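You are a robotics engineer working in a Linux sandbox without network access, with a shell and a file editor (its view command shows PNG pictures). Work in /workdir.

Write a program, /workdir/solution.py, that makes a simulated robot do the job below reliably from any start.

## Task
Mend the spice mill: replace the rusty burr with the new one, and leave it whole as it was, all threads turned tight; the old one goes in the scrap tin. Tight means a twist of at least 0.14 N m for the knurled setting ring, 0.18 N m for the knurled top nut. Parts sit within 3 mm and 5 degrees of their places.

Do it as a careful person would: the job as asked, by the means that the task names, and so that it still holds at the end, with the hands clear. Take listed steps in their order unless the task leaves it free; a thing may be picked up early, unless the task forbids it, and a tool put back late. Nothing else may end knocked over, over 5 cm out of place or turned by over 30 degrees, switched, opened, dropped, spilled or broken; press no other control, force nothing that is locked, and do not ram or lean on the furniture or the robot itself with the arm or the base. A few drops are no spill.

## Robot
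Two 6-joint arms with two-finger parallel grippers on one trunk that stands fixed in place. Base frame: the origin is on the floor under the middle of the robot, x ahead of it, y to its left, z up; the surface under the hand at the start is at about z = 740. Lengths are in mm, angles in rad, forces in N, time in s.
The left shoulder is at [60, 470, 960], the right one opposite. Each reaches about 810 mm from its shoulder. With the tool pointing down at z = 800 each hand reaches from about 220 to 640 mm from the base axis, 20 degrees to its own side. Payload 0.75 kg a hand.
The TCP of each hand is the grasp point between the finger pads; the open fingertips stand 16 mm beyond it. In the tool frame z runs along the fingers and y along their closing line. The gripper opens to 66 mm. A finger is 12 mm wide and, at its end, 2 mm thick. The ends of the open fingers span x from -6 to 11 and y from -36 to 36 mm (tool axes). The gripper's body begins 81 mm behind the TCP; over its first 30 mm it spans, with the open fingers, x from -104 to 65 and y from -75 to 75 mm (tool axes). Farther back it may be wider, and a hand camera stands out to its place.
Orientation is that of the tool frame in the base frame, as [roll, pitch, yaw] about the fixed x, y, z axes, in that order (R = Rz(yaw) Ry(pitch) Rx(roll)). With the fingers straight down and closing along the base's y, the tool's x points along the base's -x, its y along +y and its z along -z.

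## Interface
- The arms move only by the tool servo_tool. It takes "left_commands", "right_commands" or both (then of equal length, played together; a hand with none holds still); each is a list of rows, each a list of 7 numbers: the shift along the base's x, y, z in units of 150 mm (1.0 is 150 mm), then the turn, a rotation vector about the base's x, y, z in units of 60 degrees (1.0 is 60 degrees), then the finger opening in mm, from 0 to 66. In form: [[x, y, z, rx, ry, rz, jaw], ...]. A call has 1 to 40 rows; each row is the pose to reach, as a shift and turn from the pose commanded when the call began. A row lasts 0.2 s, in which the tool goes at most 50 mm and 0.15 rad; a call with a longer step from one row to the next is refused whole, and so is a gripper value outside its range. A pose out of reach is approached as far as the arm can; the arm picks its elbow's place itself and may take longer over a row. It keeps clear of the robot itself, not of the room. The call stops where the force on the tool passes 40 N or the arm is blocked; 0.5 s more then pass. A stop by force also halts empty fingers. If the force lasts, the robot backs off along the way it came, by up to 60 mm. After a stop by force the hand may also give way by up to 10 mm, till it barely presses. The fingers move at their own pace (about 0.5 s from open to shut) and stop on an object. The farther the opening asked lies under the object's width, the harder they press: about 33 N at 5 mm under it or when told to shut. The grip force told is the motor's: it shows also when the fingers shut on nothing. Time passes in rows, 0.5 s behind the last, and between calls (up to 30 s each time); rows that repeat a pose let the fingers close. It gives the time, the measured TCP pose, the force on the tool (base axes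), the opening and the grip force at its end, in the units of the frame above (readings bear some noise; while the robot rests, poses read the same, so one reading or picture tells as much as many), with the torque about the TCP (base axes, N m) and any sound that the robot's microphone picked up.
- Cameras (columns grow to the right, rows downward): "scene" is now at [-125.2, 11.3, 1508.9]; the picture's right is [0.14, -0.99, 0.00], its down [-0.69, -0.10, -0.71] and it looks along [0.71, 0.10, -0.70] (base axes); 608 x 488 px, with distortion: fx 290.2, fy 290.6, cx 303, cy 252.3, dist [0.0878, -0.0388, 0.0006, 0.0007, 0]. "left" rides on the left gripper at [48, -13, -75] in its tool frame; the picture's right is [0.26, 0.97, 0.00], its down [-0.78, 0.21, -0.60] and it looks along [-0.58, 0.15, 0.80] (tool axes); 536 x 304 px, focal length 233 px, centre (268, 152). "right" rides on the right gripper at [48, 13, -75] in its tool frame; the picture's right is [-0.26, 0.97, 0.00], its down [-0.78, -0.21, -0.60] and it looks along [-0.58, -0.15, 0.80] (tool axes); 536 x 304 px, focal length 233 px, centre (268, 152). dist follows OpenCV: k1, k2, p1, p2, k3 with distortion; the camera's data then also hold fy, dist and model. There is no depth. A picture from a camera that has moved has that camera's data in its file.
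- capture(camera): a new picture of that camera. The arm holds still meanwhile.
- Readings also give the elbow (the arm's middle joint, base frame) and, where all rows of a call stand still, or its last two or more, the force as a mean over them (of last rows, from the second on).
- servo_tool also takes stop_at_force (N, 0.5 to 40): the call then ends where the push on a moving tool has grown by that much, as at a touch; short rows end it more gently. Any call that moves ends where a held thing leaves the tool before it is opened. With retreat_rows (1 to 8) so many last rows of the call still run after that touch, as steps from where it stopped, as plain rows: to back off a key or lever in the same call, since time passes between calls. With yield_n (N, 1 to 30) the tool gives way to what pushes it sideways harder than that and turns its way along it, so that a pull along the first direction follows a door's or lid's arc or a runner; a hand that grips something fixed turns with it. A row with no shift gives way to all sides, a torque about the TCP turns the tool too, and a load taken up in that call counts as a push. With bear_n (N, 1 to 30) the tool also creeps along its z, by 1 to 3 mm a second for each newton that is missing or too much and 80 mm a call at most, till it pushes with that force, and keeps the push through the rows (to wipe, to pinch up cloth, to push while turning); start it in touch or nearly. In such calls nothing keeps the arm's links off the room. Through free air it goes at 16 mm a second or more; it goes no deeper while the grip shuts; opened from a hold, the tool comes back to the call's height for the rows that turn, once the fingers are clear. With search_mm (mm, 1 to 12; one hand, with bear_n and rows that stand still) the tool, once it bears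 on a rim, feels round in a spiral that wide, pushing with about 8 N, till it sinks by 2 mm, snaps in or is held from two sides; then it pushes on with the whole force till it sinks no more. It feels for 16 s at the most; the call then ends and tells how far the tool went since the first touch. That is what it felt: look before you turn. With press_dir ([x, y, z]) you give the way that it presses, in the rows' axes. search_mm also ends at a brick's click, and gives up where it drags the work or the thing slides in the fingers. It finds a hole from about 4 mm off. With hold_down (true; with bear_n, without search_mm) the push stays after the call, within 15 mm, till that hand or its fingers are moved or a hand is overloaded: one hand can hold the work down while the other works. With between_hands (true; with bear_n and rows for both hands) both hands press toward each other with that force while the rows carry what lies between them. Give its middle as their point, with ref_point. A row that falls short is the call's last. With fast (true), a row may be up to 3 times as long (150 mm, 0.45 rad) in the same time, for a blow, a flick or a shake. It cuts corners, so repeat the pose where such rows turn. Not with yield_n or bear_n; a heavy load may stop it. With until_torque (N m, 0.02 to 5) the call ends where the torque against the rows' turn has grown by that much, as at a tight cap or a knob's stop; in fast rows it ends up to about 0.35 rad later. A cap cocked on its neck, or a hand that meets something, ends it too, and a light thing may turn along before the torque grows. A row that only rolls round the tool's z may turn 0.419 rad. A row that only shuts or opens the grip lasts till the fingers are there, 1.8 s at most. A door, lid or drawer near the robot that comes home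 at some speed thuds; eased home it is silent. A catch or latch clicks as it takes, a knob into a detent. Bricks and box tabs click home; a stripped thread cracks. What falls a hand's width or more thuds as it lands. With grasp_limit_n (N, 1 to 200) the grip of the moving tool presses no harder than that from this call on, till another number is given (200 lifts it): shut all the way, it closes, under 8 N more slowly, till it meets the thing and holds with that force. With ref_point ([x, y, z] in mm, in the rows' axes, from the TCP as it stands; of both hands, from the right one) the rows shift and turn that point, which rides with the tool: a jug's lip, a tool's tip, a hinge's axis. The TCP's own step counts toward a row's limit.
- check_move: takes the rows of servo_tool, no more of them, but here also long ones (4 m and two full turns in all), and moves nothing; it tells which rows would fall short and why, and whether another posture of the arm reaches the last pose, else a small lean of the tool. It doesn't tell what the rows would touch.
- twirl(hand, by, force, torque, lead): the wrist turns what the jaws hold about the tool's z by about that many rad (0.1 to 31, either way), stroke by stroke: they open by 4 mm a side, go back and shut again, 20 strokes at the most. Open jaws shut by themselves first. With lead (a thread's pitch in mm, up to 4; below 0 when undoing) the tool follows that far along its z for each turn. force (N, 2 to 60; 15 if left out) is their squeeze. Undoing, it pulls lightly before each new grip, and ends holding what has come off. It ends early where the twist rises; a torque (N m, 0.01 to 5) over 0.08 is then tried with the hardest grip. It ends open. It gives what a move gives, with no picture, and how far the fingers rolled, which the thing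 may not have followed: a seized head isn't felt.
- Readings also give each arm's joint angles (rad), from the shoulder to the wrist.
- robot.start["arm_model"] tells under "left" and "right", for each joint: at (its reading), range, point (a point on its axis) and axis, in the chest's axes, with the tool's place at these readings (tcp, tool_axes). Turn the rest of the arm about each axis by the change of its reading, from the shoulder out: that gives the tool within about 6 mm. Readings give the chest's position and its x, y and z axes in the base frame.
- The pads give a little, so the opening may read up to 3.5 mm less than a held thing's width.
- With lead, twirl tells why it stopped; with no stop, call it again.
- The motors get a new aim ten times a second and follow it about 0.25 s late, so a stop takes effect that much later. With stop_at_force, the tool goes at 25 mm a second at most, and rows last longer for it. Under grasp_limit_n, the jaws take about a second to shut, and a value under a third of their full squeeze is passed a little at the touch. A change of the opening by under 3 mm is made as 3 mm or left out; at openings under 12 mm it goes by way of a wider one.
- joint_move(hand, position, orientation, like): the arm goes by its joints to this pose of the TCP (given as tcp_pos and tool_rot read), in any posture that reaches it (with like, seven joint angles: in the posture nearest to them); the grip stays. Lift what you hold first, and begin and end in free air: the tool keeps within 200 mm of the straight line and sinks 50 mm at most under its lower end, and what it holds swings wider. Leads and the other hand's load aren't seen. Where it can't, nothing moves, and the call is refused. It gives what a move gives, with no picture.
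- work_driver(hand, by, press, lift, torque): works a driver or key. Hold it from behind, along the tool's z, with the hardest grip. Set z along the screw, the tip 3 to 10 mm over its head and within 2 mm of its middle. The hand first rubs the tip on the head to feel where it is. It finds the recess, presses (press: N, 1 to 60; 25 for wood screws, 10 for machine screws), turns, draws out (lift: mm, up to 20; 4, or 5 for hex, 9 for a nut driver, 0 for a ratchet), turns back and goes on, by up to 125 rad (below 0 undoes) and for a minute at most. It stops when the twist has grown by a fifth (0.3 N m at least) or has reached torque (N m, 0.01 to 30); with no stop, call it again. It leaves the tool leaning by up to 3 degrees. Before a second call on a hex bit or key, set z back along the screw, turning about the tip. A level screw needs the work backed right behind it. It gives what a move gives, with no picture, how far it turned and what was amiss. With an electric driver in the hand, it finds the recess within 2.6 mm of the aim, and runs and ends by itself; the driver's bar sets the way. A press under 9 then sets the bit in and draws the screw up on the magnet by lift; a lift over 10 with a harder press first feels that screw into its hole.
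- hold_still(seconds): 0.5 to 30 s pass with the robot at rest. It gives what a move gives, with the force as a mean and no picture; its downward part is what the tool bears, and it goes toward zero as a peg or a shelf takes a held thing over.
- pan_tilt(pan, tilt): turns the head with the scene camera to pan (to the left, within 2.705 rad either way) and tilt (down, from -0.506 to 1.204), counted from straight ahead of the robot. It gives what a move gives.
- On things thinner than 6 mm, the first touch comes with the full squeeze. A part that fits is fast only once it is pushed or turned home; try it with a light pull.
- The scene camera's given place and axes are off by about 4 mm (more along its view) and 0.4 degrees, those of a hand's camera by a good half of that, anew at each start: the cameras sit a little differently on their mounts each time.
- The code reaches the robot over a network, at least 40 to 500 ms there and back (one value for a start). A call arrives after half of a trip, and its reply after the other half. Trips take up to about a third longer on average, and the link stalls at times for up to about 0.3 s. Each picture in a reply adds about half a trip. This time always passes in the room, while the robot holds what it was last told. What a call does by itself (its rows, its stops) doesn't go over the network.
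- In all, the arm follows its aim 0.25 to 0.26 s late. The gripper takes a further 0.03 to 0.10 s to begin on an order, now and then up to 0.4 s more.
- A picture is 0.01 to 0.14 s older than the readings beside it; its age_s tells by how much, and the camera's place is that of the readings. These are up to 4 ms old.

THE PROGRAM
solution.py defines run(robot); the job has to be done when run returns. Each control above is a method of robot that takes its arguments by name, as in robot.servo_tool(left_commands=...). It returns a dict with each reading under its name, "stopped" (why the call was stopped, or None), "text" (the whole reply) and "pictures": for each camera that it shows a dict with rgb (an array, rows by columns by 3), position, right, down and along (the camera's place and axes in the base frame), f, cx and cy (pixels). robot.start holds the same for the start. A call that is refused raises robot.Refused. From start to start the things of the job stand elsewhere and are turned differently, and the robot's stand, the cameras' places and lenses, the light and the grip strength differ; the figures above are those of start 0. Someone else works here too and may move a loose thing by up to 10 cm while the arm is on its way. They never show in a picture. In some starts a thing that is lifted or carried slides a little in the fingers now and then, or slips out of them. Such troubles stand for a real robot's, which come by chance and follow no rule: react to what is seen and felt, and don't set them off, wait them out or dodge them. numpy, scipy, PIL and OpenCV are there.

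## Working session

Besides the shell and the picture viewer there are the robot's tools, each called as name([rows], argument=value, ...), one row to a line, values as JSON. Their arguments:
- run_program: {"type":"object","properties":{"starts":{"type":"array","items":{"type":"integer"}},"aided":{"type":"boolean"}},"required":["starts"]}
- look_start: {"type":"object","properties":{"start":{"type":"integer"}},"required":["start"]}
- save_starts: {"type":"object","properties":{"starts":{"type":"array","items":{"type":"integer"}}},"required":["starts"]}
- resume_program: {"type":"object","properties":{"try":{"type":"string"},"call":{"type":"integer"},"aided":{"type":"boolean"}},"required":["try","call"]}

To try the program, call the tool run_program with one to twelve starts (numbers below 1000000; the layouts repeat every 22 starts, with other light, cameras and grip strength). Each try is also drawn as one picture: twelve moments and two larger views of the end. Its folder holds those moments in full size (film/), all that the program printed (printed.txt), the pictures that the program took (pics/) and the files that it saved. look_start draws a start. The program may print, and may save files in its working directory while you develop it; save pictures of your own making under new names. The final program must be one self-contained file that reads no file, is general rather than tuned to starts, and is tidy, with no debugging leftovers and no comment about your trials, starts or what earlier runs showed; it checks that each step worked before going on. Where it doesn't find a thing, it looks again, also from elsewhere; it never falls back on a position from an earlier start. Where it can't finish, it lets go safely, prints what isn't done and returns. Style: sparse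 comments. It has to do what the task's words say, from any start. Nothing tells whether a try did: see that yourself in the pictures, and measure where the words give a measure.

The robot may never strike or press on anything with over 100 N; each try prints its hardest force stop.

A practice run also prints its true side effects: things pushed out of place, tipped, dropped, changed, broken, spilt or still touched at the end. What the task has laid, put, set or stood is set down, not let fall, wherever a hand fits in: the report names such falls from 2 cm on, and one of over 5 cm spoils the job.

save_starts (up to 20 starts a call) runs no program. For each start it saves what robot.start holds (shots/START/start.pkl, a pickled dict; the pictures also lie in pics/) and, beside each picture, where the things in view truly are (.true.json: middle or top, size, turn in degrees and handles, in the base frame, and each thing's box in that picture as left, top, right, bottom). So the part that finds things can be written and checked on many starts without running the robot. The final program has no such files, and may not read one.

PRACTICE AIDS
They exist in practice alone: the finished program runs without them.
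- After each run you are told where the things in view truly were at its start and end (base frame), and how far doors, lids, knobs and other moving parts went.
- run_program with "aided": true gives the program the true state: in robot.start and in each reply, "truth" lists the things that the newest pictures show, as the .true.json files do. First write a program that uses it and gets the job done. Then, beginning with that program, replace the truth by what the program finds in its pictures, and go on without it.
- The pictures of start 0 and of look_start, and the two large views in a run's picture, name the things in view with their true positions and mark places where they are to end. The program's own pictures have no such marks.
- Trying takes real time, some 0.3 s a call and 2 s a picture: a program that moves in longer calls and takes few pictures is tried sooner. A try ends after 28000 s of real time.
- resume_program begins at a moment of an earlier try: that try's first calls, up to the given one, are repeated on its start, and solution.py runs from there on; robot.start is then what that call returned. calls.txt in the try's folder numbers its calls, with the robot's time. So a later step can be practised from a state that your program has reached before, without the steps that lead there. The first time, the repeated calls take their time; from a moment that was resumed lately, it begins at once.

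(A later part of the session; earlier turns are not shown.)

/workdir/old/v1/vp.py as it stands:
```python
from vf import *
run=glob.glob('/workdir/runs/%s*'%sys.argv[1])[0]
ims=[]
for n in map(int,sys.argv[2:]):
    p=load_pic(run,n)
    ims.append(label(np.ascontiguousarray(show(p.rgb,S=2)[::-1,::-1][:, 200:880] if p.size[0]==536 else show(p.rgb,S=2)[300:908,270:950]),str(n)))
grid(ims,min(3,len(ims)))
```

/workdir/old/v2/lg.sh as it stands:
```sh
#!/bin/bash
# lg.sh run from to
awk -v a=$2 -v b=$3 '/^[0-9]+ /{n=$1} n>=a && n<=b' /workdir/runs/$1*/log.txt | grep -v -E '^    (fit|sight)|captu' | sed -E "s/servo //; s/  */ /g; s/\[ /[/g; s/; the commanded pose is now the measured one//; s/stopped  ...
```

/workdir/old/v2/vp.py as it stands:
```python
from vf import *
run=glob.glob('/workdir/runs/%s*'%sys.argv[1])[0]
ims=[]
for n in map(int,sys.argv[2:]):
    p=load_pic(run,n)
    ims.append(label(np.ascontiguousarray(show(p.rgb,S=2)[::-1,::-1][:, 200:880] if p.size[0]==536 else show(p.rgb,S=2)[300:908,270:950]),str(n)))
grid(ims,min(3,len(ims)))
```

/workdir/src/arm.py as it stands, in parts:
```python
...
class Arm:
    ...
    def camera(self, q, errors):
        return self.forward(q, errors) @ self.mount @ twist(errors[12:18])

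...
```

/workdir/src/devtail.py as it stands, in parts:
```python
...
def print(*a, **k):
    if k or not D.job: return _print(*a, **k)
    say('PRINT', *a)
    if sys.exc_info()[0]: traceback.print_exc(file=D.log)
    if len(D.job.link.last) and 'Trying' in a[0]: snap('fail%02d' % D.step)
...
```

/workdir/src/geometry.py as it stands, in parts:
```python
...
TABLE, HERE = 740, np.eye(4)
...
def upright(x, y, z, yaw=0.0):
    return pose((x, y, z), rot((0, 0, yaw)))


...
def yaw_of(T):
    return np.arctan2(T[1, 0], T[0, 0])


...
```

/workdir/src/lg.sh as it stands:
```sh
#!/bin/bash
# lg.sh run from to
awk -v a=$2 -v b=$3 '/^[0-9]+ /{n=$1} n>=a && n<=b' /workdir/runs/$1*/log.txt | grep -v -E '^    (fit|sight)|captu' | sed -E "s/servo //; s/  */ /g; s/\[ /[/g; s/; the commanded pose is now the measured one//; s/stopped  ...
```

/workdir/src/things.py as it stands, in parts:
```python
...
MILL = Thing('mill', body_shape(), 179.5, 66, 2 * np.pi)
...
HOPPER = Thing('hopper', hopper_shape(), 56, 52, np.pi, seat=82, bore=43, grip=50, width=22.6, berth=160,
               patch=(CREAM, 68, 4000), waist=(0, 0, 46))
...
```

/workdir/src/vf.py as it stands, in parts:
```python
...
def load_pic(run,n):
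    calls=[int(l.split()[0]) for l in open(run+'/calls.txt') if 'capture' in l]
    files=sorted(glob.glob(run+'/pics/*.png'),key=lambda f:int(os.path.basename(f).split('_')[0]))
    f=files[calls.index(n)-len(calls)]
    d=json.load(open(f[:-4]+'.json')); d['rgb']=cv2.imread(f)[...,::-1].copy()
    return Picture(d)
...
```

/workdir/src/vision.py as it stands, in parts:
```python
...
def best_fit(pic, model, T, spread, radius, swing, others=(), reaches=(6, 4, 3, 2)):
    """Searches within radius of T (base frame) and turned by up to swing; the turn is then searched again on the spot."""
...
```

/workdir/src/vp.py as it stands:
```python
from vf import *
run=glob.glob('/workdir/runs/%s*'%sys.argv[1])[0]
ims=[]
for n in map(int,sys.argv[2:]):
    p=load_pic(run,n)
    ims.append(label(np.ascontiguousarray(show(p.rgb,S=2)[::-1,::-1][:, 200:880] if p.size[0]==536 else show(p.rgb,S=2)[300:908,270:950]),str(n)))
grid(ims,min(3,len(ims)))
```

```bash
cd /workdir/src && cat vf.py | head -30; python vp.py 056_start202 628 685 742 505 574 876
```

```text
import sys,os
from devkit import *
def load_pic(run,n):
    calls=[int(l.split()[0]) for l in open(run+'/calls.txt') if 'capture' in l]
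    files=sorted(glob.glob(run+'/pics/*.png'),key=lambda f:int(os.path.basename(f).split('_')[0]))
    f=files[calls.index(n)-len(calls)]
    d=json.load(open(f[:-4]+'.json')); d['rgb']=cv2.imread(f)[...,::-1].copy()
    return Picture(d)
def shp(b,x):
    s=Shape(); s.bands,s.boxes=b,x; return s
if __name__=='__main__':
    run=glob.glob('/workdir/runs/%s*'%sys.argv[1])[0]; lo,hi=int(sys.argv[2]),int(sys.argv[3]); half=int(sys.argv[4]) if len(sys.argv)>4 else 100
    ims=[]
    for n,cam,fit,model,others in pickle.load(open(run+'/fits.pkl','rb')):
        if not lo<=n<=hi: continue
        pic=load_pic(run,n); model=[(shp(b,x),at) for b,x,at in model]; others=[(shp(b,x),at) for b,x,at in others]
        if fit:
            uv=outline(pic,model,fit[0],others)[1]
            ims.append(label(crop(pic,[uv],uv.mean(0) if len(uv) else pic.centre,half,max(1,int(round(200/half))),flip=False),'%d %.2f'%(n,fit[1])))
        else: ims.append(label(crop(pic,[],pic.centre,half,max(1,int(round(200/half))),flip=False),'%d none'%n))
    grid(ims,min(4,len(ims)))Traceback (most recent call last):
  File "/workdir/src/vp.py", line 5, in <module>
    p=load_pic(run,n)
  File "/workdir/src/vf.py", line 6, in load_pic
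    f=files[calls.index(n)-len(calls)]
            ~~~~~~~~~~~^^^
ValueError: 628 is not in list
```

```bash
cd /workdir/src && grep capture ../runs/056_start202/calls.txt | awk '$1>460{printf "%s ", $1}'; python vp.py 056_start202 579 635 688 476 533 826 2>&1 | tail -1
```

```text
461 464 467 471 473 483 499 506 513 527 530 533 536 538 547 559 562 565 569 571 579 608 611 617 624 626 635 662 665 671 678 680 691 704 711 719 726 733 740 751 765 768 771 774 777 780 785 801 821 824 827 ValueError: 688 is not in list
```

```bash
cd /workdir/src && python vp.py 056_start202 579 635 691 527 559 821 2>&1 | tail -1
```

```text
(no output)
```

View /workdir/tmp/m.png

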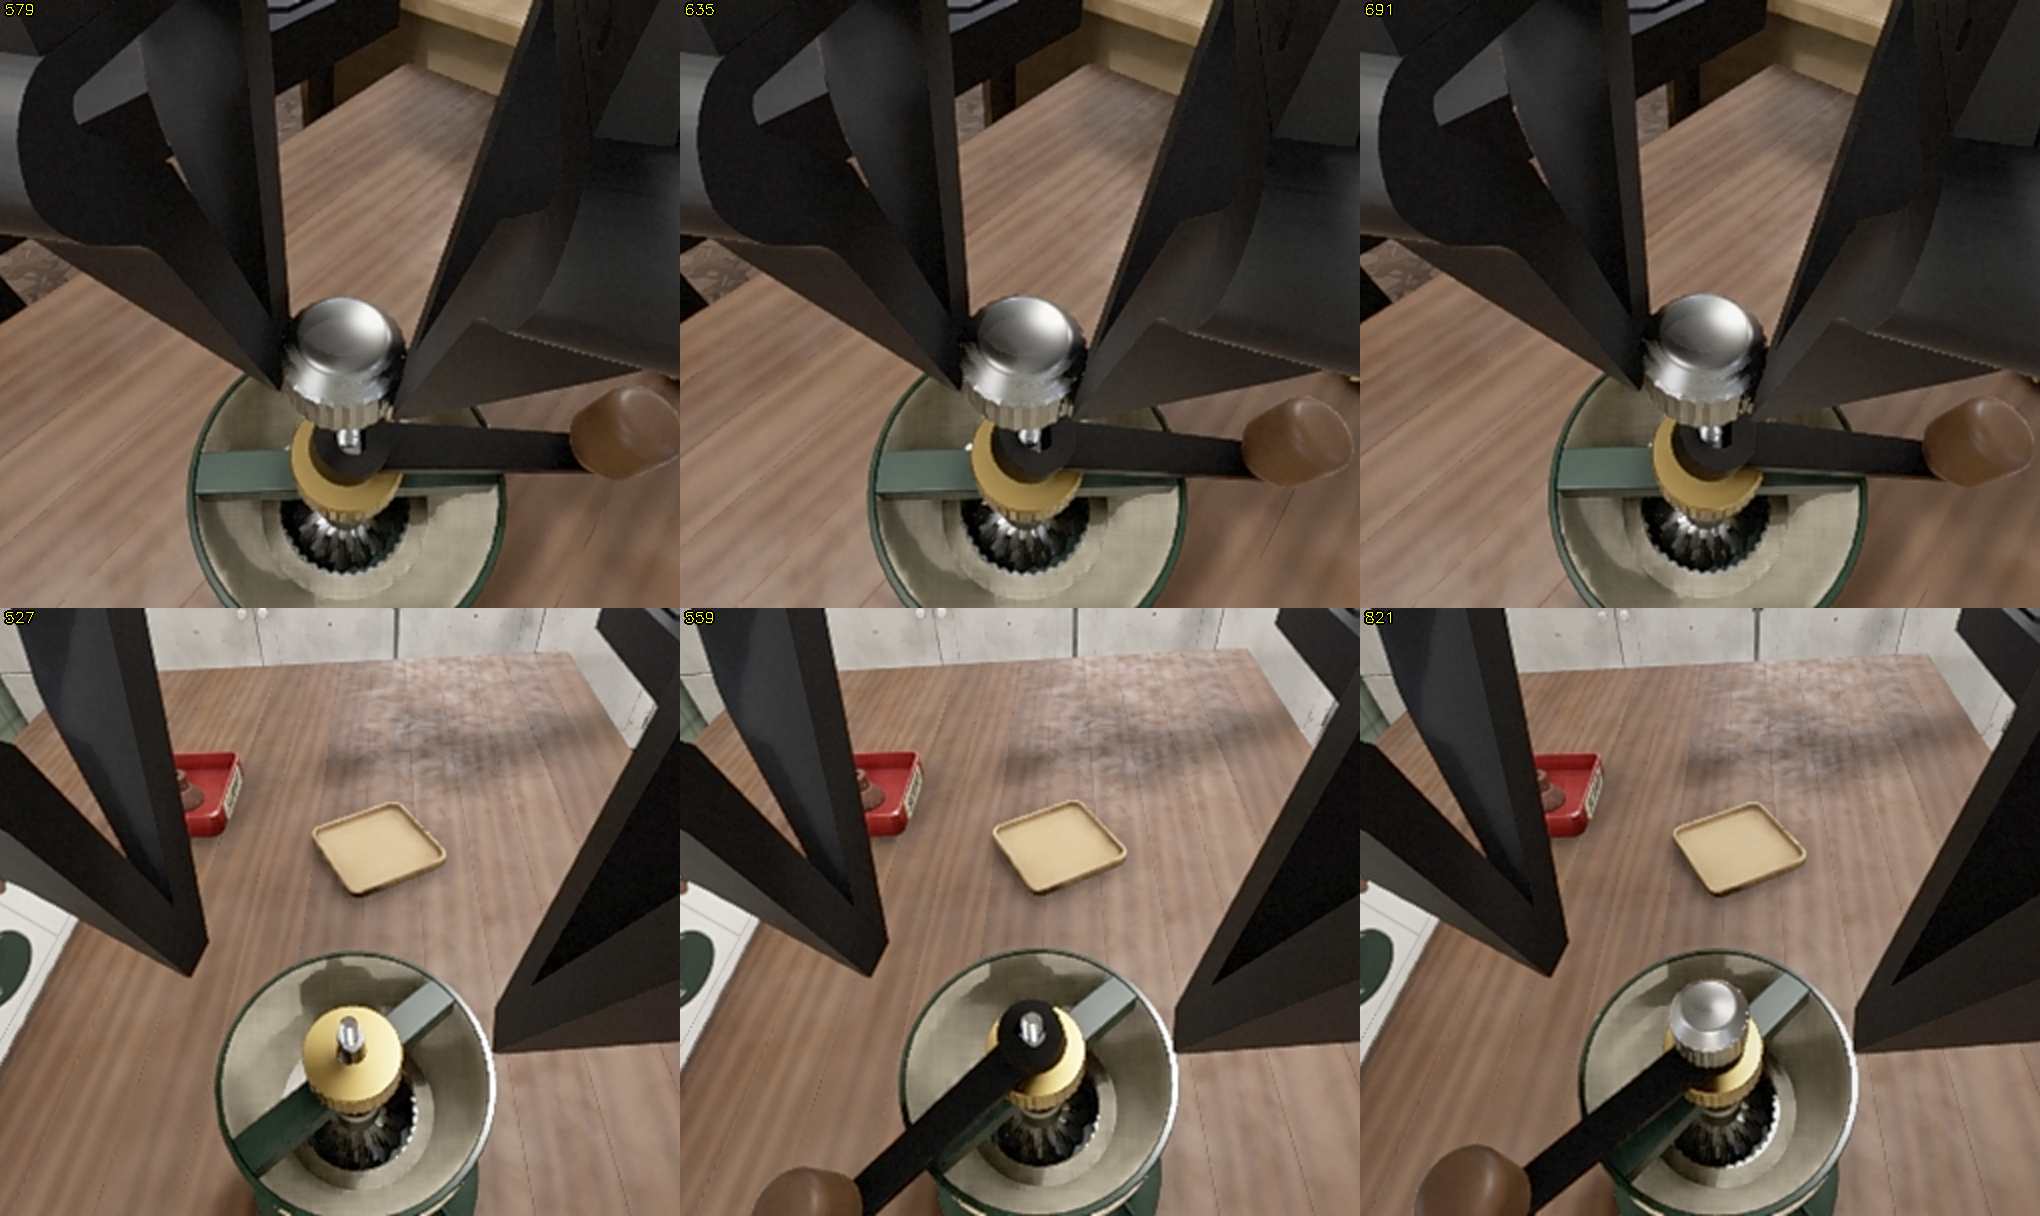

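```bash
cd /workdir/src && cat > _h1.py <<'E'
from vf import *
run=glob.glob('/workdir/runs/%s*'%sys.argv[1])[0]
mill=upright(*map(float,sys.argv[2].split(',')),TABLE,0); yaw=np.radians(float(sys.argv[3])); mill=mill@upright(0,0,0,yaw)
for n in map(int,sys.argv[4:]):
    pic=load_pic(run,n)
    model=[(MILL.shape,HERE),(HOPPER.shape,upright(0,0,82))]
    fit=best_fit(pic,model,mill,np.diag([15,15,10,0.05,0.05,0.1])**2,40,0.2,[])
    if not fit: print(n,'none'); continue
    T=pic.camera@fit.pose
    print(n,'like %.2f'%fit.likeness,T[:3,3].round(1),'yaw %.1f'%np.degrees(yaw_of(T)),'cam',pic.camera[:3,3].round())
E
python _h1.py 056_start202 499,115 -138 461 464 467 471 527 530 559 562 579 635 691 704 711 719 726 733 740 751 765 768 774 777 785 801 821 824; sed -n '691,833p' ../runs/056_start202/calls.txt | awk '{printf "%s:%s:%s ", $1,$2,substr($4,1,2)}'
```

```text
461 like 0.69 [491.4 113.9 740.6] yaw -135.3 cam [ 490.  188. 1046.]
464 like 0.91 [494.1 111.8 738.4] yaw -135.9 cam [ 440.   84. 1051.]
467 like 0.77 [498.6 114.2 737.7] yaw -135.8 cam [377. 224. 953.]
471 like 0.73 [496.2 111.  742.6] yaw -133.6 cam [ 616.  215. 1040.]
527 like 0.62 [491.6 115.  740.6] yaw -135.1 cam [ 489.  186. 1046.]
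530 like 0.82 [494.2 111.9 738.6] yaw -136.0 cam [ 440.   86. 1052.]
559 like 0.56 [491.6 114.5 740.1] yaw -135.4 cam [ 489.  187. 1045.]
562 like 0.77 [494.1 111.8 738.3] yaw -137.6 cam [ 439.   84. 1050.]
579 like 0.43 [495.7 114.3 738.8] yaw -132.5 cam [ 534.   80. 1032.]
635 like 0.44 [496.2 114.4 738.9] yaw -132.2 cam [ 534.   80. 1032.]
691 like 0.43 [495.7 114.4 738.7] yaw -131.5 cam [ 534.   80. 1032.]
704 like 0.61 [496.4 114.  739. ] yaw -131.7 cam [ 533.   80. 1003.]
711 like 0.65 [495.7 113.7 738.9] yaw -132.1 cam [ 533.   81. 1012.]
719 like 0.61 [495.6 114.1 739.1] yaw -136.5 cam [ 533.   81. 1010.]
726 like 0.64 [495.7 113.9 739.2] yaw -132.5 cam [ 533.   82. 1011.]
733 like 0.63 [496.2 113.8 739.2] yaw -131.4 cam [ 532.   82. 1010.]
740 like 0.62 [495.7 114.4 739. ] yaw -129.8 cam [ 533.   82. 1008.]
751 like 0.60 [495.8 114.  739.1] yaw -132.3 cam [ 533.   81. 1005.]
765 like 0.55 [490.8 113.4 739.7] yaw -135.7 cam [ 487.  189. 1044.]
768 like 0.73 [493.8 111.5 738. ] yaw -136.4 cam [ 439.   86. 1050.]
774 like 0.55 [490.7 112.4 739.6] yaw -135.8 cam [ 487.  191. 1045.]
777 like 0.73 [493.8 111.6 738.1] yaw -135.9 cam [ 438.   84. 1049.]
785 like 0.44 [494.3 115.6 738.9] yaw -135.5 cam [ 549.  121. 1007.]
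801 like 0.60 [498.1 112.6 739.8] yaw -129.1 cam [ 533.   83. 1008.]
821 like 0.54 [490.2 110.7 738.3] yaw -131.0 cam [ 488.  189. 1045.]
824 like 0.74 [494.  111.7 738.3] yaw -131.0 cam [ 438.   85. 1050.]
691:1221.4:ca 692:1223.3:se 693:1225.0:se 694:1236.2:se 695:1237.0:jo 696:1238.3:se 697:1239.6:se 698:1244.1:se 699:1245.3:se 700:1246.2:se 701:1247.5:se 702:1248.6:se 703:1252.3:se 704:1252.5:ca 705:1254.7:se 706:1256.0:se 707:1260.5:se 708:1261.8:se 709:1262.9:se 710:1266.6:se 711:1266.7:ca 712:1269.3:se 713:1270.6:se 714:1272.4:se 715:1277.7:se 716:1278.9:se 717:1280.0:se 718:1283.7:se 719:1283.9:ca 720:1286.3:se 721:1288.0:se 722:1294.5:se 723:1295.8:se 724:1296.9:se 725:1300.5:se 726:1300.7:ca 727:1303.2:se 728:1304.5:se 729:1309.8:se 730:1311.1:se 731:1312.2:se 732:1315.8:se 733:1316.0:ca 734:1318.5:se 735:1320.2:se 736:1325.9:se 737:1327.2:se 738:1328.3:se 739:1332.0:se 740:1332.2:ca 741:1334.3:se 742:1335.6:se 743:1336.9:se 744:1338.2:se 745:1339.9:se 746:1345.6:se 747:1346.4:jo 748:1347.7:se 749:1348.8:se 750:1352.5:se 751:1352.7:ca 752:1354.8:se 753:1356.1:se 754:1357.4:se 755:1359.1:se 756:1360.2:se 757:1361.1:se 758:1362.0:se 759:1362.9:se 760:1363.8:se 761:1365.1:se 762:1366.3:se 763:1368.8:se 764:1370.5:se 765:1370.7:ca 766:1373.3:se 767:1374.4:se 768:1374.5:ca 769:1382.5:se 770:1384.2:se 771:1384.4:ca 772:1386.0:se 773:1388.5:se 774:1388.7:ca 775:1391.3:se 776:1392.4:se 777:1392.5:ca 778:1400.4:se 779:1402.1:se 780:1402.3:ca 781:1403.9:se 782:1406.0:se 783:1409.3:se 784:1410.5:se 785:1410.7:ca 786:1413.0:se 787:1414.3:se 788:1415.5:se 789:1417.4:se 790:1418.8:se 791:1420.1:se 792:1421.4:se 793:1423.7:se 794:1425.5:se 795:1426.8:se 796:1428.3:se 797:1429.6:se 798:1431.1:se 799:1435.3:se 800:1436.6:se 801:1436.8:ca 802:1439.1:se 803:1440.4:se 804:1441.6:se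 805:1442.9:se 806:1444.2:se 807:1446.2:se 808:1447.1:jo 809:1448.2:se 810:1449.5:se 811:1450.3:se 812:1451.4:se 813:1452.3:se 814:1453.3:se 815:1454.3:se 816:1455.3:se 817:1456.5:se 818:1457.8:se 819:1459.9:se 820:1461.6:se 821:1461.8:ca 822:1464.3:se 823:1465.4:se 824:1465.5:ca 825:1472.9:se 826:1474.6:se 827:1474.8:ca 828:1475.7:se 829:1477.3:se 830:1478.2:se 831:1481.0:se 832:1481.9:se 833:1482.8:se 
```

```bash
cd /workdir/src && python vp.py 056_start202 777 785 801 824 780 827 2>&1 | tail -1
```

```text
(no output)
```

View /workdir/tmp/m.png

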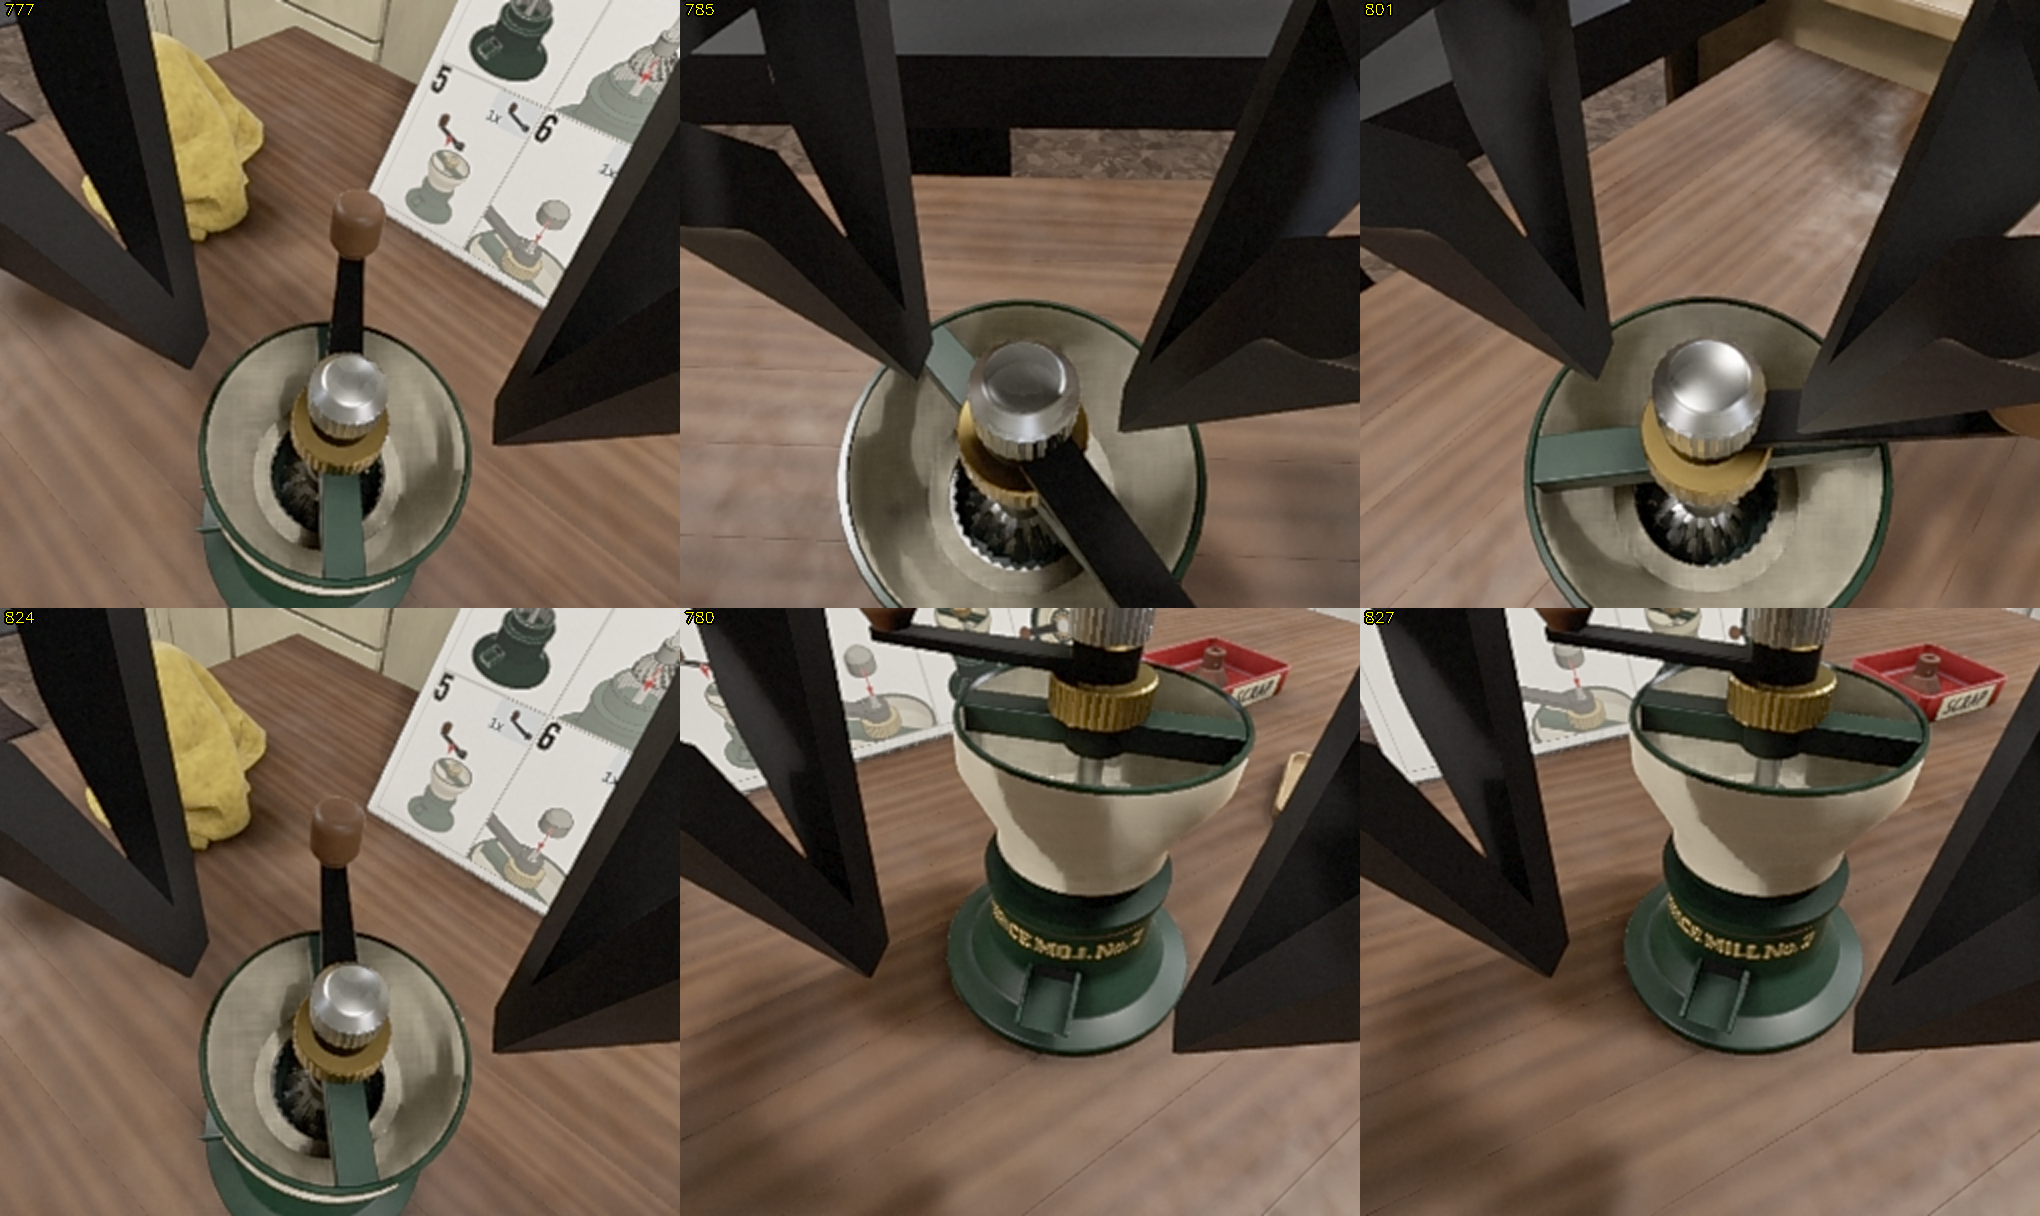

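```bash
cd /workdir/runs && for r in 04[4-9]_* 05[0-5]_*; do [ -f $r/out.txt ] || continue; l=$(awk '/== step 14/{f=1} f&&/inspected/' $r/out.txt | sed -E 's/.*rel //; s/opper/h/; s/ ring/ r/; s/crank/c/; s/p nut/n/; s/ +/ /g' | tr '\n' '|'); [ -n "$l" ] && echo "$r $l"; done | cut -c1-220
```

```text
044_start49 h -2 r 146 c -8|h -2 r 146 c -6 n -82|h -2 r 146 c -6 n -82|h -2 r 146 c 3 n -92|
045_start51 h 0 r 148 c 0|h 0 r 147 c -3 n -133|h 0 r 147 c -3 n -133|
048_start36 h 0 r 152 c -1|h 0 r 152 c -7 n -64|h 0 r 152 c -7 n -64|h 0 r 152 c 3 n -48|h 1 r 156 c 2 n -65|
048_start44 h 0 r 145 c 0|h -1 r 144 c -4 n -95|h -1 r 144 c -4 n -95|
049_start54 h 0 r 162 c 0|h 1 r 163 c -4 n -88|h 1 r 163 c -4 n -88|h 1 r 168 c 1 n -82|h 0 r 171 c 3 n -78|h 0 r 170 c 2 n -37|
049_start55 h 0 r 46 c 0|h 4 r 47 c -6 n -87|h 4 r 47 c -6 n -87|h 4 r 47 c 0 n -87|
049_start56 h 0 r 134 c 0|h 0 r 134 c -5 n -89|h 0 r 134 c -5 n -89|h 0 r 134 c 0 n -92|
049_start58 h -1 r 151 c 0|h -1 r 150 c -6 n -52|h -1 r 150 c -6 n -52|h 0 r 154 c 3 n -54|h 0 r 151 c -5 n -79|h 0 r 157 c 0 n -45|
049_start59 h -1 r 149 c 0|h -1 r 149 c -6 n -65|h -1 r 149 c -6 n -65|h -1 r 149 c 0 n -59|
049_start60 h 0 r 137 c 0|h 0 r 137 c -5 n -72|h 0 r 137 c -5 n -72|h 1 r 137 c 2 n -101|
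049_start61 h 1 r 138 c 0|h 0 r 138 c -6 n 28|h 0 r 138 c -6 n 28|h 0 r 138 c 0 n 33|
049_start62 h -1 r 150 c 0|
049_start63 h -3 r -103 c 0|h -3 r -103 c -5 n -76|h -3 r -103 c -5 n -76|h -3 r -103 c 1 n -80|h -3 r -103 c -2 n -75|
049_start64 h 179 r 152 c -1|h 179 r 154 c -6 n -79|h 179 r 154 c -6 n -79|h 179 r 154 c 2 n -73|
049_start65 h -1 r 135 c 0|h 0 r 136 c -6 n -90|h 0 r 136 c -6 n -90|h 0 r 135 c 0 n -101|
051_start54 h 0 r 148 c 0|h 0 r 148 c -4 n -38|h 0 r 148 c -4 n -38|h 0 r 148 c 3 n -50|h 0 r 148 c 0 n -65|
051_start57 h -2 r -95 c -1|h -1 r -94 c -3 n -43|h -1 r -94 c -3 n -43|h -1 r -93 c 1 n -42|
051_start66 h -2 r -8 c 0|h -2 r -8 c -5 n -94|h -2 r -8 c -5 n -94|h -1 r -7 c -1 n -111|
051_start67 h 0 r 144 c 0|h -1 r 144 c -4 n -100|h -1 r 144 c -4 n -100|h -1 r 144 c 2 n -97|h -1 r 143 c 0 n -110|
051_start68 h -1 r 120 c 0|h -1 r 120 c -6 n -106|h -1 r 120 c -6 n -106|h -1 r 121 c 2 n -114|h -1 r 121 c -2 n -102|
051_start69 h -1 r 147 c 0|h 0 r 150 c -1 n -78|h 0 r 150 c -1 n -78|
051_start71 h -1 r 146 c -1|h -1 r 146 c -2 n -112|h -1 r 146 c -2 n -112|
051_start72 h 0 r 148 c 0|h -1 r 148 c -5 n -86|h -1 r 148 c -5 n -86|h -1 r 148 c 1 n -84|
051_start73 h 0 r 133 c 0|h -1 r 132 c -7 n -97|h -1 r 132 c -7 n -97|h -1 r 132 c 2 n -91|
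051_start74 h -1 r 143 c -1|h -1 r 143 c -3 n -113|h -1 r 143 c -3 n -113|
051_start75 h 0 r 151 c 1|h 0 r 151 c -6 n -98|h 0 r 151 c -6 n -98|h 0 r 151 c 2 n -88|
055_start79 h 0 r 161 c 1|h 0 r 161 c 1|h 0 r 161|h -1|||h 0|h 0|h 0 r -49|h 0 r -50|h 0 r -50 c 0|
055_start80 h -1 r -144 c 0|h 0 r -142 c -4 n -64|h 0 r -142 c -4 n -64|h 0 r -143 c 1 n -69|
055_start81 h -1 r 173 c 0|h 0 r 174 c -4 n 99|h 0 r 174 c -4 n 99|h 0 r 174 c 2 n 92|
055_start86 h 0 r 152 c 0|
055_start87 h 0 r -152 c 0|h 0 r -151 c -2 n -47|h 0 r -151 c -2 n -47|
```

```bash
cd /workdir/src && head -c 1500 lab1.py; echo ......; head -c 1500 lab2.py; echo .....; ls /workdir; grep -n -E "tighten|screwed|== step 1[3-6]" ../runs/049_start54/out.txt | cut -c1-150; ls ../runs/049_start54/*.pkl | tail -12
```

```text
def lab(job):
    rng = np.random.default_rng(int(job.places[MILL][0, 3] * 10))
    arm, data = job.left, []
    job.use(arm)
    def truth(part):
        job.link.call('capture', camera='scene')
        n, t = D.truth.get(TRUE[part.name], (0, None))
        return t if n == D.n and t['centre'][2] > 735 else None
    def cycle(part, t):
        c = np.array(t['centre'], float)
        if t['tilt'] < 5:
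            job.note(part, upright(*c, np.radians(t['yaw'])) @ pose((-part.middle, 0, 0)))
            if part is HOPPER or (job.handy(arm, part, part.lean) is not None and part is CRANK):
                job.pick(arm, part, part.lean)
        if not arm.held:
            if part is HOPPER: return None
            roll = wrap(np.radians(t['yaw']) - arm.bearing(c), np.pi) if part is CRANK else rng.uniform(-1.5, 1.5)
            goal = arm.stance((c[0], c[1], TABLE + 10), 0, roll, (4, 0, 16))
            arm.travel(arm.raised(goal, 30), jaw=OPEN); arm.go(goal, 60); arm.lower(arm.raised(goal, -6), 14); arm.relax(jaw=0)
            if arm.reading('opening') < 2: say('PRINT lab missed', part.name)
        arm.held = None
        job.places.pop(job.as_it_lies(part), None)
        arm.rise()
        spot = next(job.free_spots(replace(part, middle=0, berth=220, family=[]), [arm], room_wanted=130))
        arm.travel(arm.stance(spot[:3, 3] + (0, 0, rng.uniform(110, 220)), rng.uniform(0, 0.75), rng.uniform(-2.5, 2.5)))
        arm.relax(jaw=OPEN); job.link.call('hold_still', seconds=3)
 ......
def lab(job, parts, rounds):
    rng = np.random.default_rng(int(job.places[MILL][0, 3] * 10))
    arm = job.left
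    def take(part):
        for k in range(3):
            try:
                job.recover(); job.pick(arm, part); arm.look()
                t = D.truth[TRUE[part.name]][1]
                say('LAB', 'OK' if t['tilt'] < 20 and t['centre'][2] > 850 else 'BAD', part.name, 'tries', k + 1, t['tilt'])
                return True
            except Exception as e:
                say('PRINT lab', part.name, repr(e)); traceback.print_exc(file=D.log)
        say('LAB FAILED', part.name, tr(part)); job.lost.clear()
        with suppress(Exception): job.free_hand(arm)
        job.lost.clear()
    def cycle(part):
        if not arm.held and not take(part): return False
        spots = job.free_spots(replace(part, middle=0), [arm], room_wanted=90)
        spot = spots[rng.integers(min(4, len(spots)))]
        p = spot[:3, 3] + (0, 0, rng.uniform(100, 160))
        arm.travel(arm.stance(p, rng.uniform(0.6, 0.9), rng.uniform(-2.5, 2.5)))
        arm.relax(jaw=OPEN)
        with suppress(Trouble): arm.relax(jaw=0)
        job.link.call('capture', camera='scene'); t = D.truth[TRUE[part.name]][1]
        say('LAB dropped', part.name, t['centre'], t['tilt'])
        return take(part)
    for round_ in range(rounds):
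        for part in list(parts):
            try:
                if cycle(part): job.lay_aside(arm)
                else: parts.remove(part)
            except Exce.....
__pycache__
arm.py
dev.py
errfit.py
lab.py
lab2.py
mkdata.py
mont.py
old
pics
plot.py
pmodels.py
runs
sfm.py
shapefit.py
shapes.py
shots
solution.py
src
start0
t1.py
t10.py
t2.py
t3.py
t4.py
t5.py
t6.py
t7.py
t8.py
t9.py
tmp
vis.py
86:#490 851s == step 13 fit the setting ring wall 1234
92:#544 954s tighten setting ring True (np.float64(0.075),)
93:#544 954s screwed setting ring left 0.0
97:#554 971s == step 14 fit the crank wall 1424
106:#591 1042s == step 15 fit the top nut wall 1543
112:#680 1206s tighten top nut False (np.float64(0.06833333333333334),)
113:#684 1211s tighten top nut True (np.float64(0.06833333333333334),)
114:#684 1211s screwed top nut left 0.0
118:#694 1231s == step 16 set the crank straight wall 1884
121:#736 1298s tighten top nut True (np.float64(0.07),)
122:#736 1298s screwed top nut left 0.0
125:#781 1368s tighten top nut True (np.float64(0.07),)
126:#781 1368s screwed top nut left 0.0
129:#829 1441s tighten top nut True (np.float64(0.07),)
130:#829 1441s screwed top nut left 0.0
../runs/049_start54/snap_0406_step10.pkl
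../runs/049_start54/snap_0420_grip.pkl
../runs/049_start54/snap_0444_step11.pkl
../runs/049_start54/snap_0461_grip.pkl
../runs/049_start54/snap_0480_step12.pkl
../runs/049_start54/snap_0490_step13.pkl
../runs/049_start54/snap_0504_grip.pkl
../runs/049_start54/snap_0554_step14.pkl
../runs/049_start54/snap_0571_grip.pkl
../runs/049_start54/snap_0591_step15.pkl
../runs/049_start54/snap_0607_grip.pkl
../runs/049_start54/snap_0694_step16.pkl
```

```bash
cd /workdir/src && ./lg.sh 051_start75 480 560 150 | grep -v -E "grip|located" | tail -48
```

```text
514 823.6 l 6 p [468.6 142.4 975.4] j6 1.12 F [1.9 -1.2 0.4] Tz -0.04 o 66.1
515 824.6 l 2 p [451. 121.2 972.9] j6 1.13 F [-1.2 1. 0.8] Tz -0.07 o 66.1
517 830.0 l 5 p [360.3 133.8 959.4] j6 0.76 F [2.2 -2.3 0.6] Tz 0.02 o 66.1
518 831.6 l 5 p [360.7 133.7 881.2] j6 0.75 F [0.1 0.4 1.2] Tz 0.03 o 66.1
 * #519 832s inspected [470.7 123.8 740.0] yaw -95.0 hopper -1.4 match 0.84 TRUE#519 [468.0, 118.0] foot 740.0 yaw -96.0 tilt 0 rel opper 0 ring 151
 * #519 832s measure setting ring like 0.63 height 138.6 TRUE#519 [469.0, 117.0] foot 878.0 yaw 55.0 tilt 0
 * #519 832s == step 14 fit the crank wall 1227
520 833.1 l 4 p [360.8 133.8 959. ] j6 0.75 F [-0.9 0.8 -2. ] Tz 0.05 o 66.1
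521 834.7 l 5 p [360.5 132.7 961.7] j6 -1.06 F [0.3 -2. -0.4] Tz 0.01 o 66.1
522 837.3 l 10 p [360. 467.3 970.1] j6 -1.07 F [2.4 -0.6 -0.1] Tz 0.02 o 66.1
524 839.6 l 6 p [411.4 399.6 820.8] j6 -0.86 F [-2. 0.8 0.3] Tz -0.03 o 66.1
526 841.8 l 4 p [421.1 388.9 816.9] j6 -0.83 F [-2.7 0.3 0.2] Tz 0.01 o 40.9
527 843.2 l 4 p [422. 387.9 766.3] j6 -0.83 F [0.3 -0.3 1.1] Tz -0.01 o 40.9
528 844.4 l 3 p [421.7 388.4 760. ] j6 -0.83 F [1.7 0.4 0.6] Tz -0.01 o 40.9
529 845.6 l 3 p [419.5 388.9 758.5] j6 -0.83 F [-2.1 0.8 1. ] Tz -0.03 o 40.9
530 846.5 l 2 p [421.5 388.5 756.9] j6 -0.83 F [-0.2 0.4 1.3] Tz 0.02 o 40.9
531 847.7 l 3 p [421. 388.8 756. ] j6 -0.83 F [-1.5 2.3 11.5] Tz -0.02 o 41.3
532 848.9 l 2 p [420.7 388.5 756.1] j6 -0.83 F [-1.2 -0.1 0.8] Tz 0.04 o 22.0
 shut miss [-0.94 0.38 2.39]
533 851.1 l 8 p [420.2 388.4 961.6] j6 -0.83 F [0.7 0.2 -1.9] Tz -0.02 o 22.0
534 853.5 l 9 p [469.2 121.2 957.3] j6 -0.93 F [-3.4 3.4 -1.3] Tz 0.01 o 22.0
 * #535 854s held sight mill like 0.59 [470.9 123.9 739.9] yaw -94.9
536 855.2 l 3 p [469.9 120.7 935.9] j6 -0.95 F [0.4 -1.2 0.3] Tz 0.01 o 22.0
537 856.4 l 3 p [469.2 122.3 935.8] j6 -0.96 F [-1.3 1.1 -2.1] Tz -0.02 o 22.0
538 857.6 l 3 p [469.3 122.3 936. ] j6 -0.96 F [-1. 1.2 -1.7] Tz 0.01 o 22.0
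539 858.8 l 3 p [471.1 120.7 939.2] j6 -0.95 F [0.4 -1. -0.7] Tz -0.01 o 22.0
540 860.0 l 3 p [470.6 121.2 933.3] j6 -0.95 F [-3.2 3.3 -1.2] Tz 0.03 o 22.0
541 861.4 l 4 p [470.1 120.9 921.3] j6 -0.95 F [4.6 -2.3 -0.7] Tz 0.01 o 22.0
542 862.8 l 4 p [470.7 120.3 917.4] j6 -0.95 F [1.7 -0.4 6.9] Tz 0.03 o 22.0
 * #542 863s blocked at 160.8
543 865.6 l 3 SEARCH p [470.8 121.3 906.9] j6 -0.95 F [-1. 1.7 -1.6] Tz 0.0 o 22.0 went: [0.5, 0.8, -10.8] STOP3: sank
544 866.4 anchor p [471.1 121.6 907.5] j6 -0.95 F [1.1 -0.2 -2.8] Tz -0.03 o 22.0
 * #544 866s feel True height 150.8
545 867.4 l 2 p [471.2 121.5 906.7] j6 -0.95 F [-2.7 2.2 1.4] Tz 0.04 o 22.0
546 868.5 l 3 p [471.4 121.5 906.6] j6 -0.95 F [-0.4 1.3 8.5] Tz 0.0 o 22.0
 * #546 868s slid down crank height error -0.1 F [-0.4 1.3 8.5]
547 869.7 l 2 p [469.8 121.9 906.8] j6 -0.95 F [-1.7 1. -0.1] Tz -0.01 o 40.9
548 870.9 l 3 p [469. 122.9 959.1] j6 -0.95 F [-0.5 0. -0.8] Tz -0.01 o 40.9
549 872.7 l 5 p [467.4 140.5 974.6] j6 -1.12 F [3.2 -2.8 1.3] Tz 0.09 o 66.1
551 875.3 l 6 p [467. 142.3 975.4] j6 1.12 F [1.4 -0.4 -0.3] Tz -0.06 o 66.1
552 876.3 l 2 p [451.7 120.4 976. ] j6 1.14 F [-2.2 2.2 -1.4] Tz -0.02 o 66.1
554 882.1 l 5 p [360.4 130.7 959.5] j6 0.81 F [1.9 -2.3 0.4] Tz 0.02 o 66.1
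555 883.7 l 5 p [360.7 130.6 881.8] j6 0.81 F [-0.1 -0.4 0.4] Tz -0.01 o 66.1
 * #556 884s inspected [470.6 124.0 740.0] yaw -95.3 hopper -1.1 crank 2.3 match 0.86 TRUE#556 [468.0, 118.0] foot 740.0 yaw -96.0 tilt 0 rel opper 0 
 * #556 884s == step 15 fit the top nut wall 1298
557 885.3 l 4 p [360.3 131.1 959.3] j6 0.81 F [-0.2 -0.7 -0.8] Tz 0.03 o 66.1
558 887.0 l 6 p [360.7 130.2 961.7] j6 2.78 F [0.2 -1.6 -0.6] Tz 0.0 o 66.1
559 889.0 l 7 p [518.6 283.9 966.2] j6 2.79 F [-2.6 0.4 -0.2] Tz -0.01 o 66.1
```

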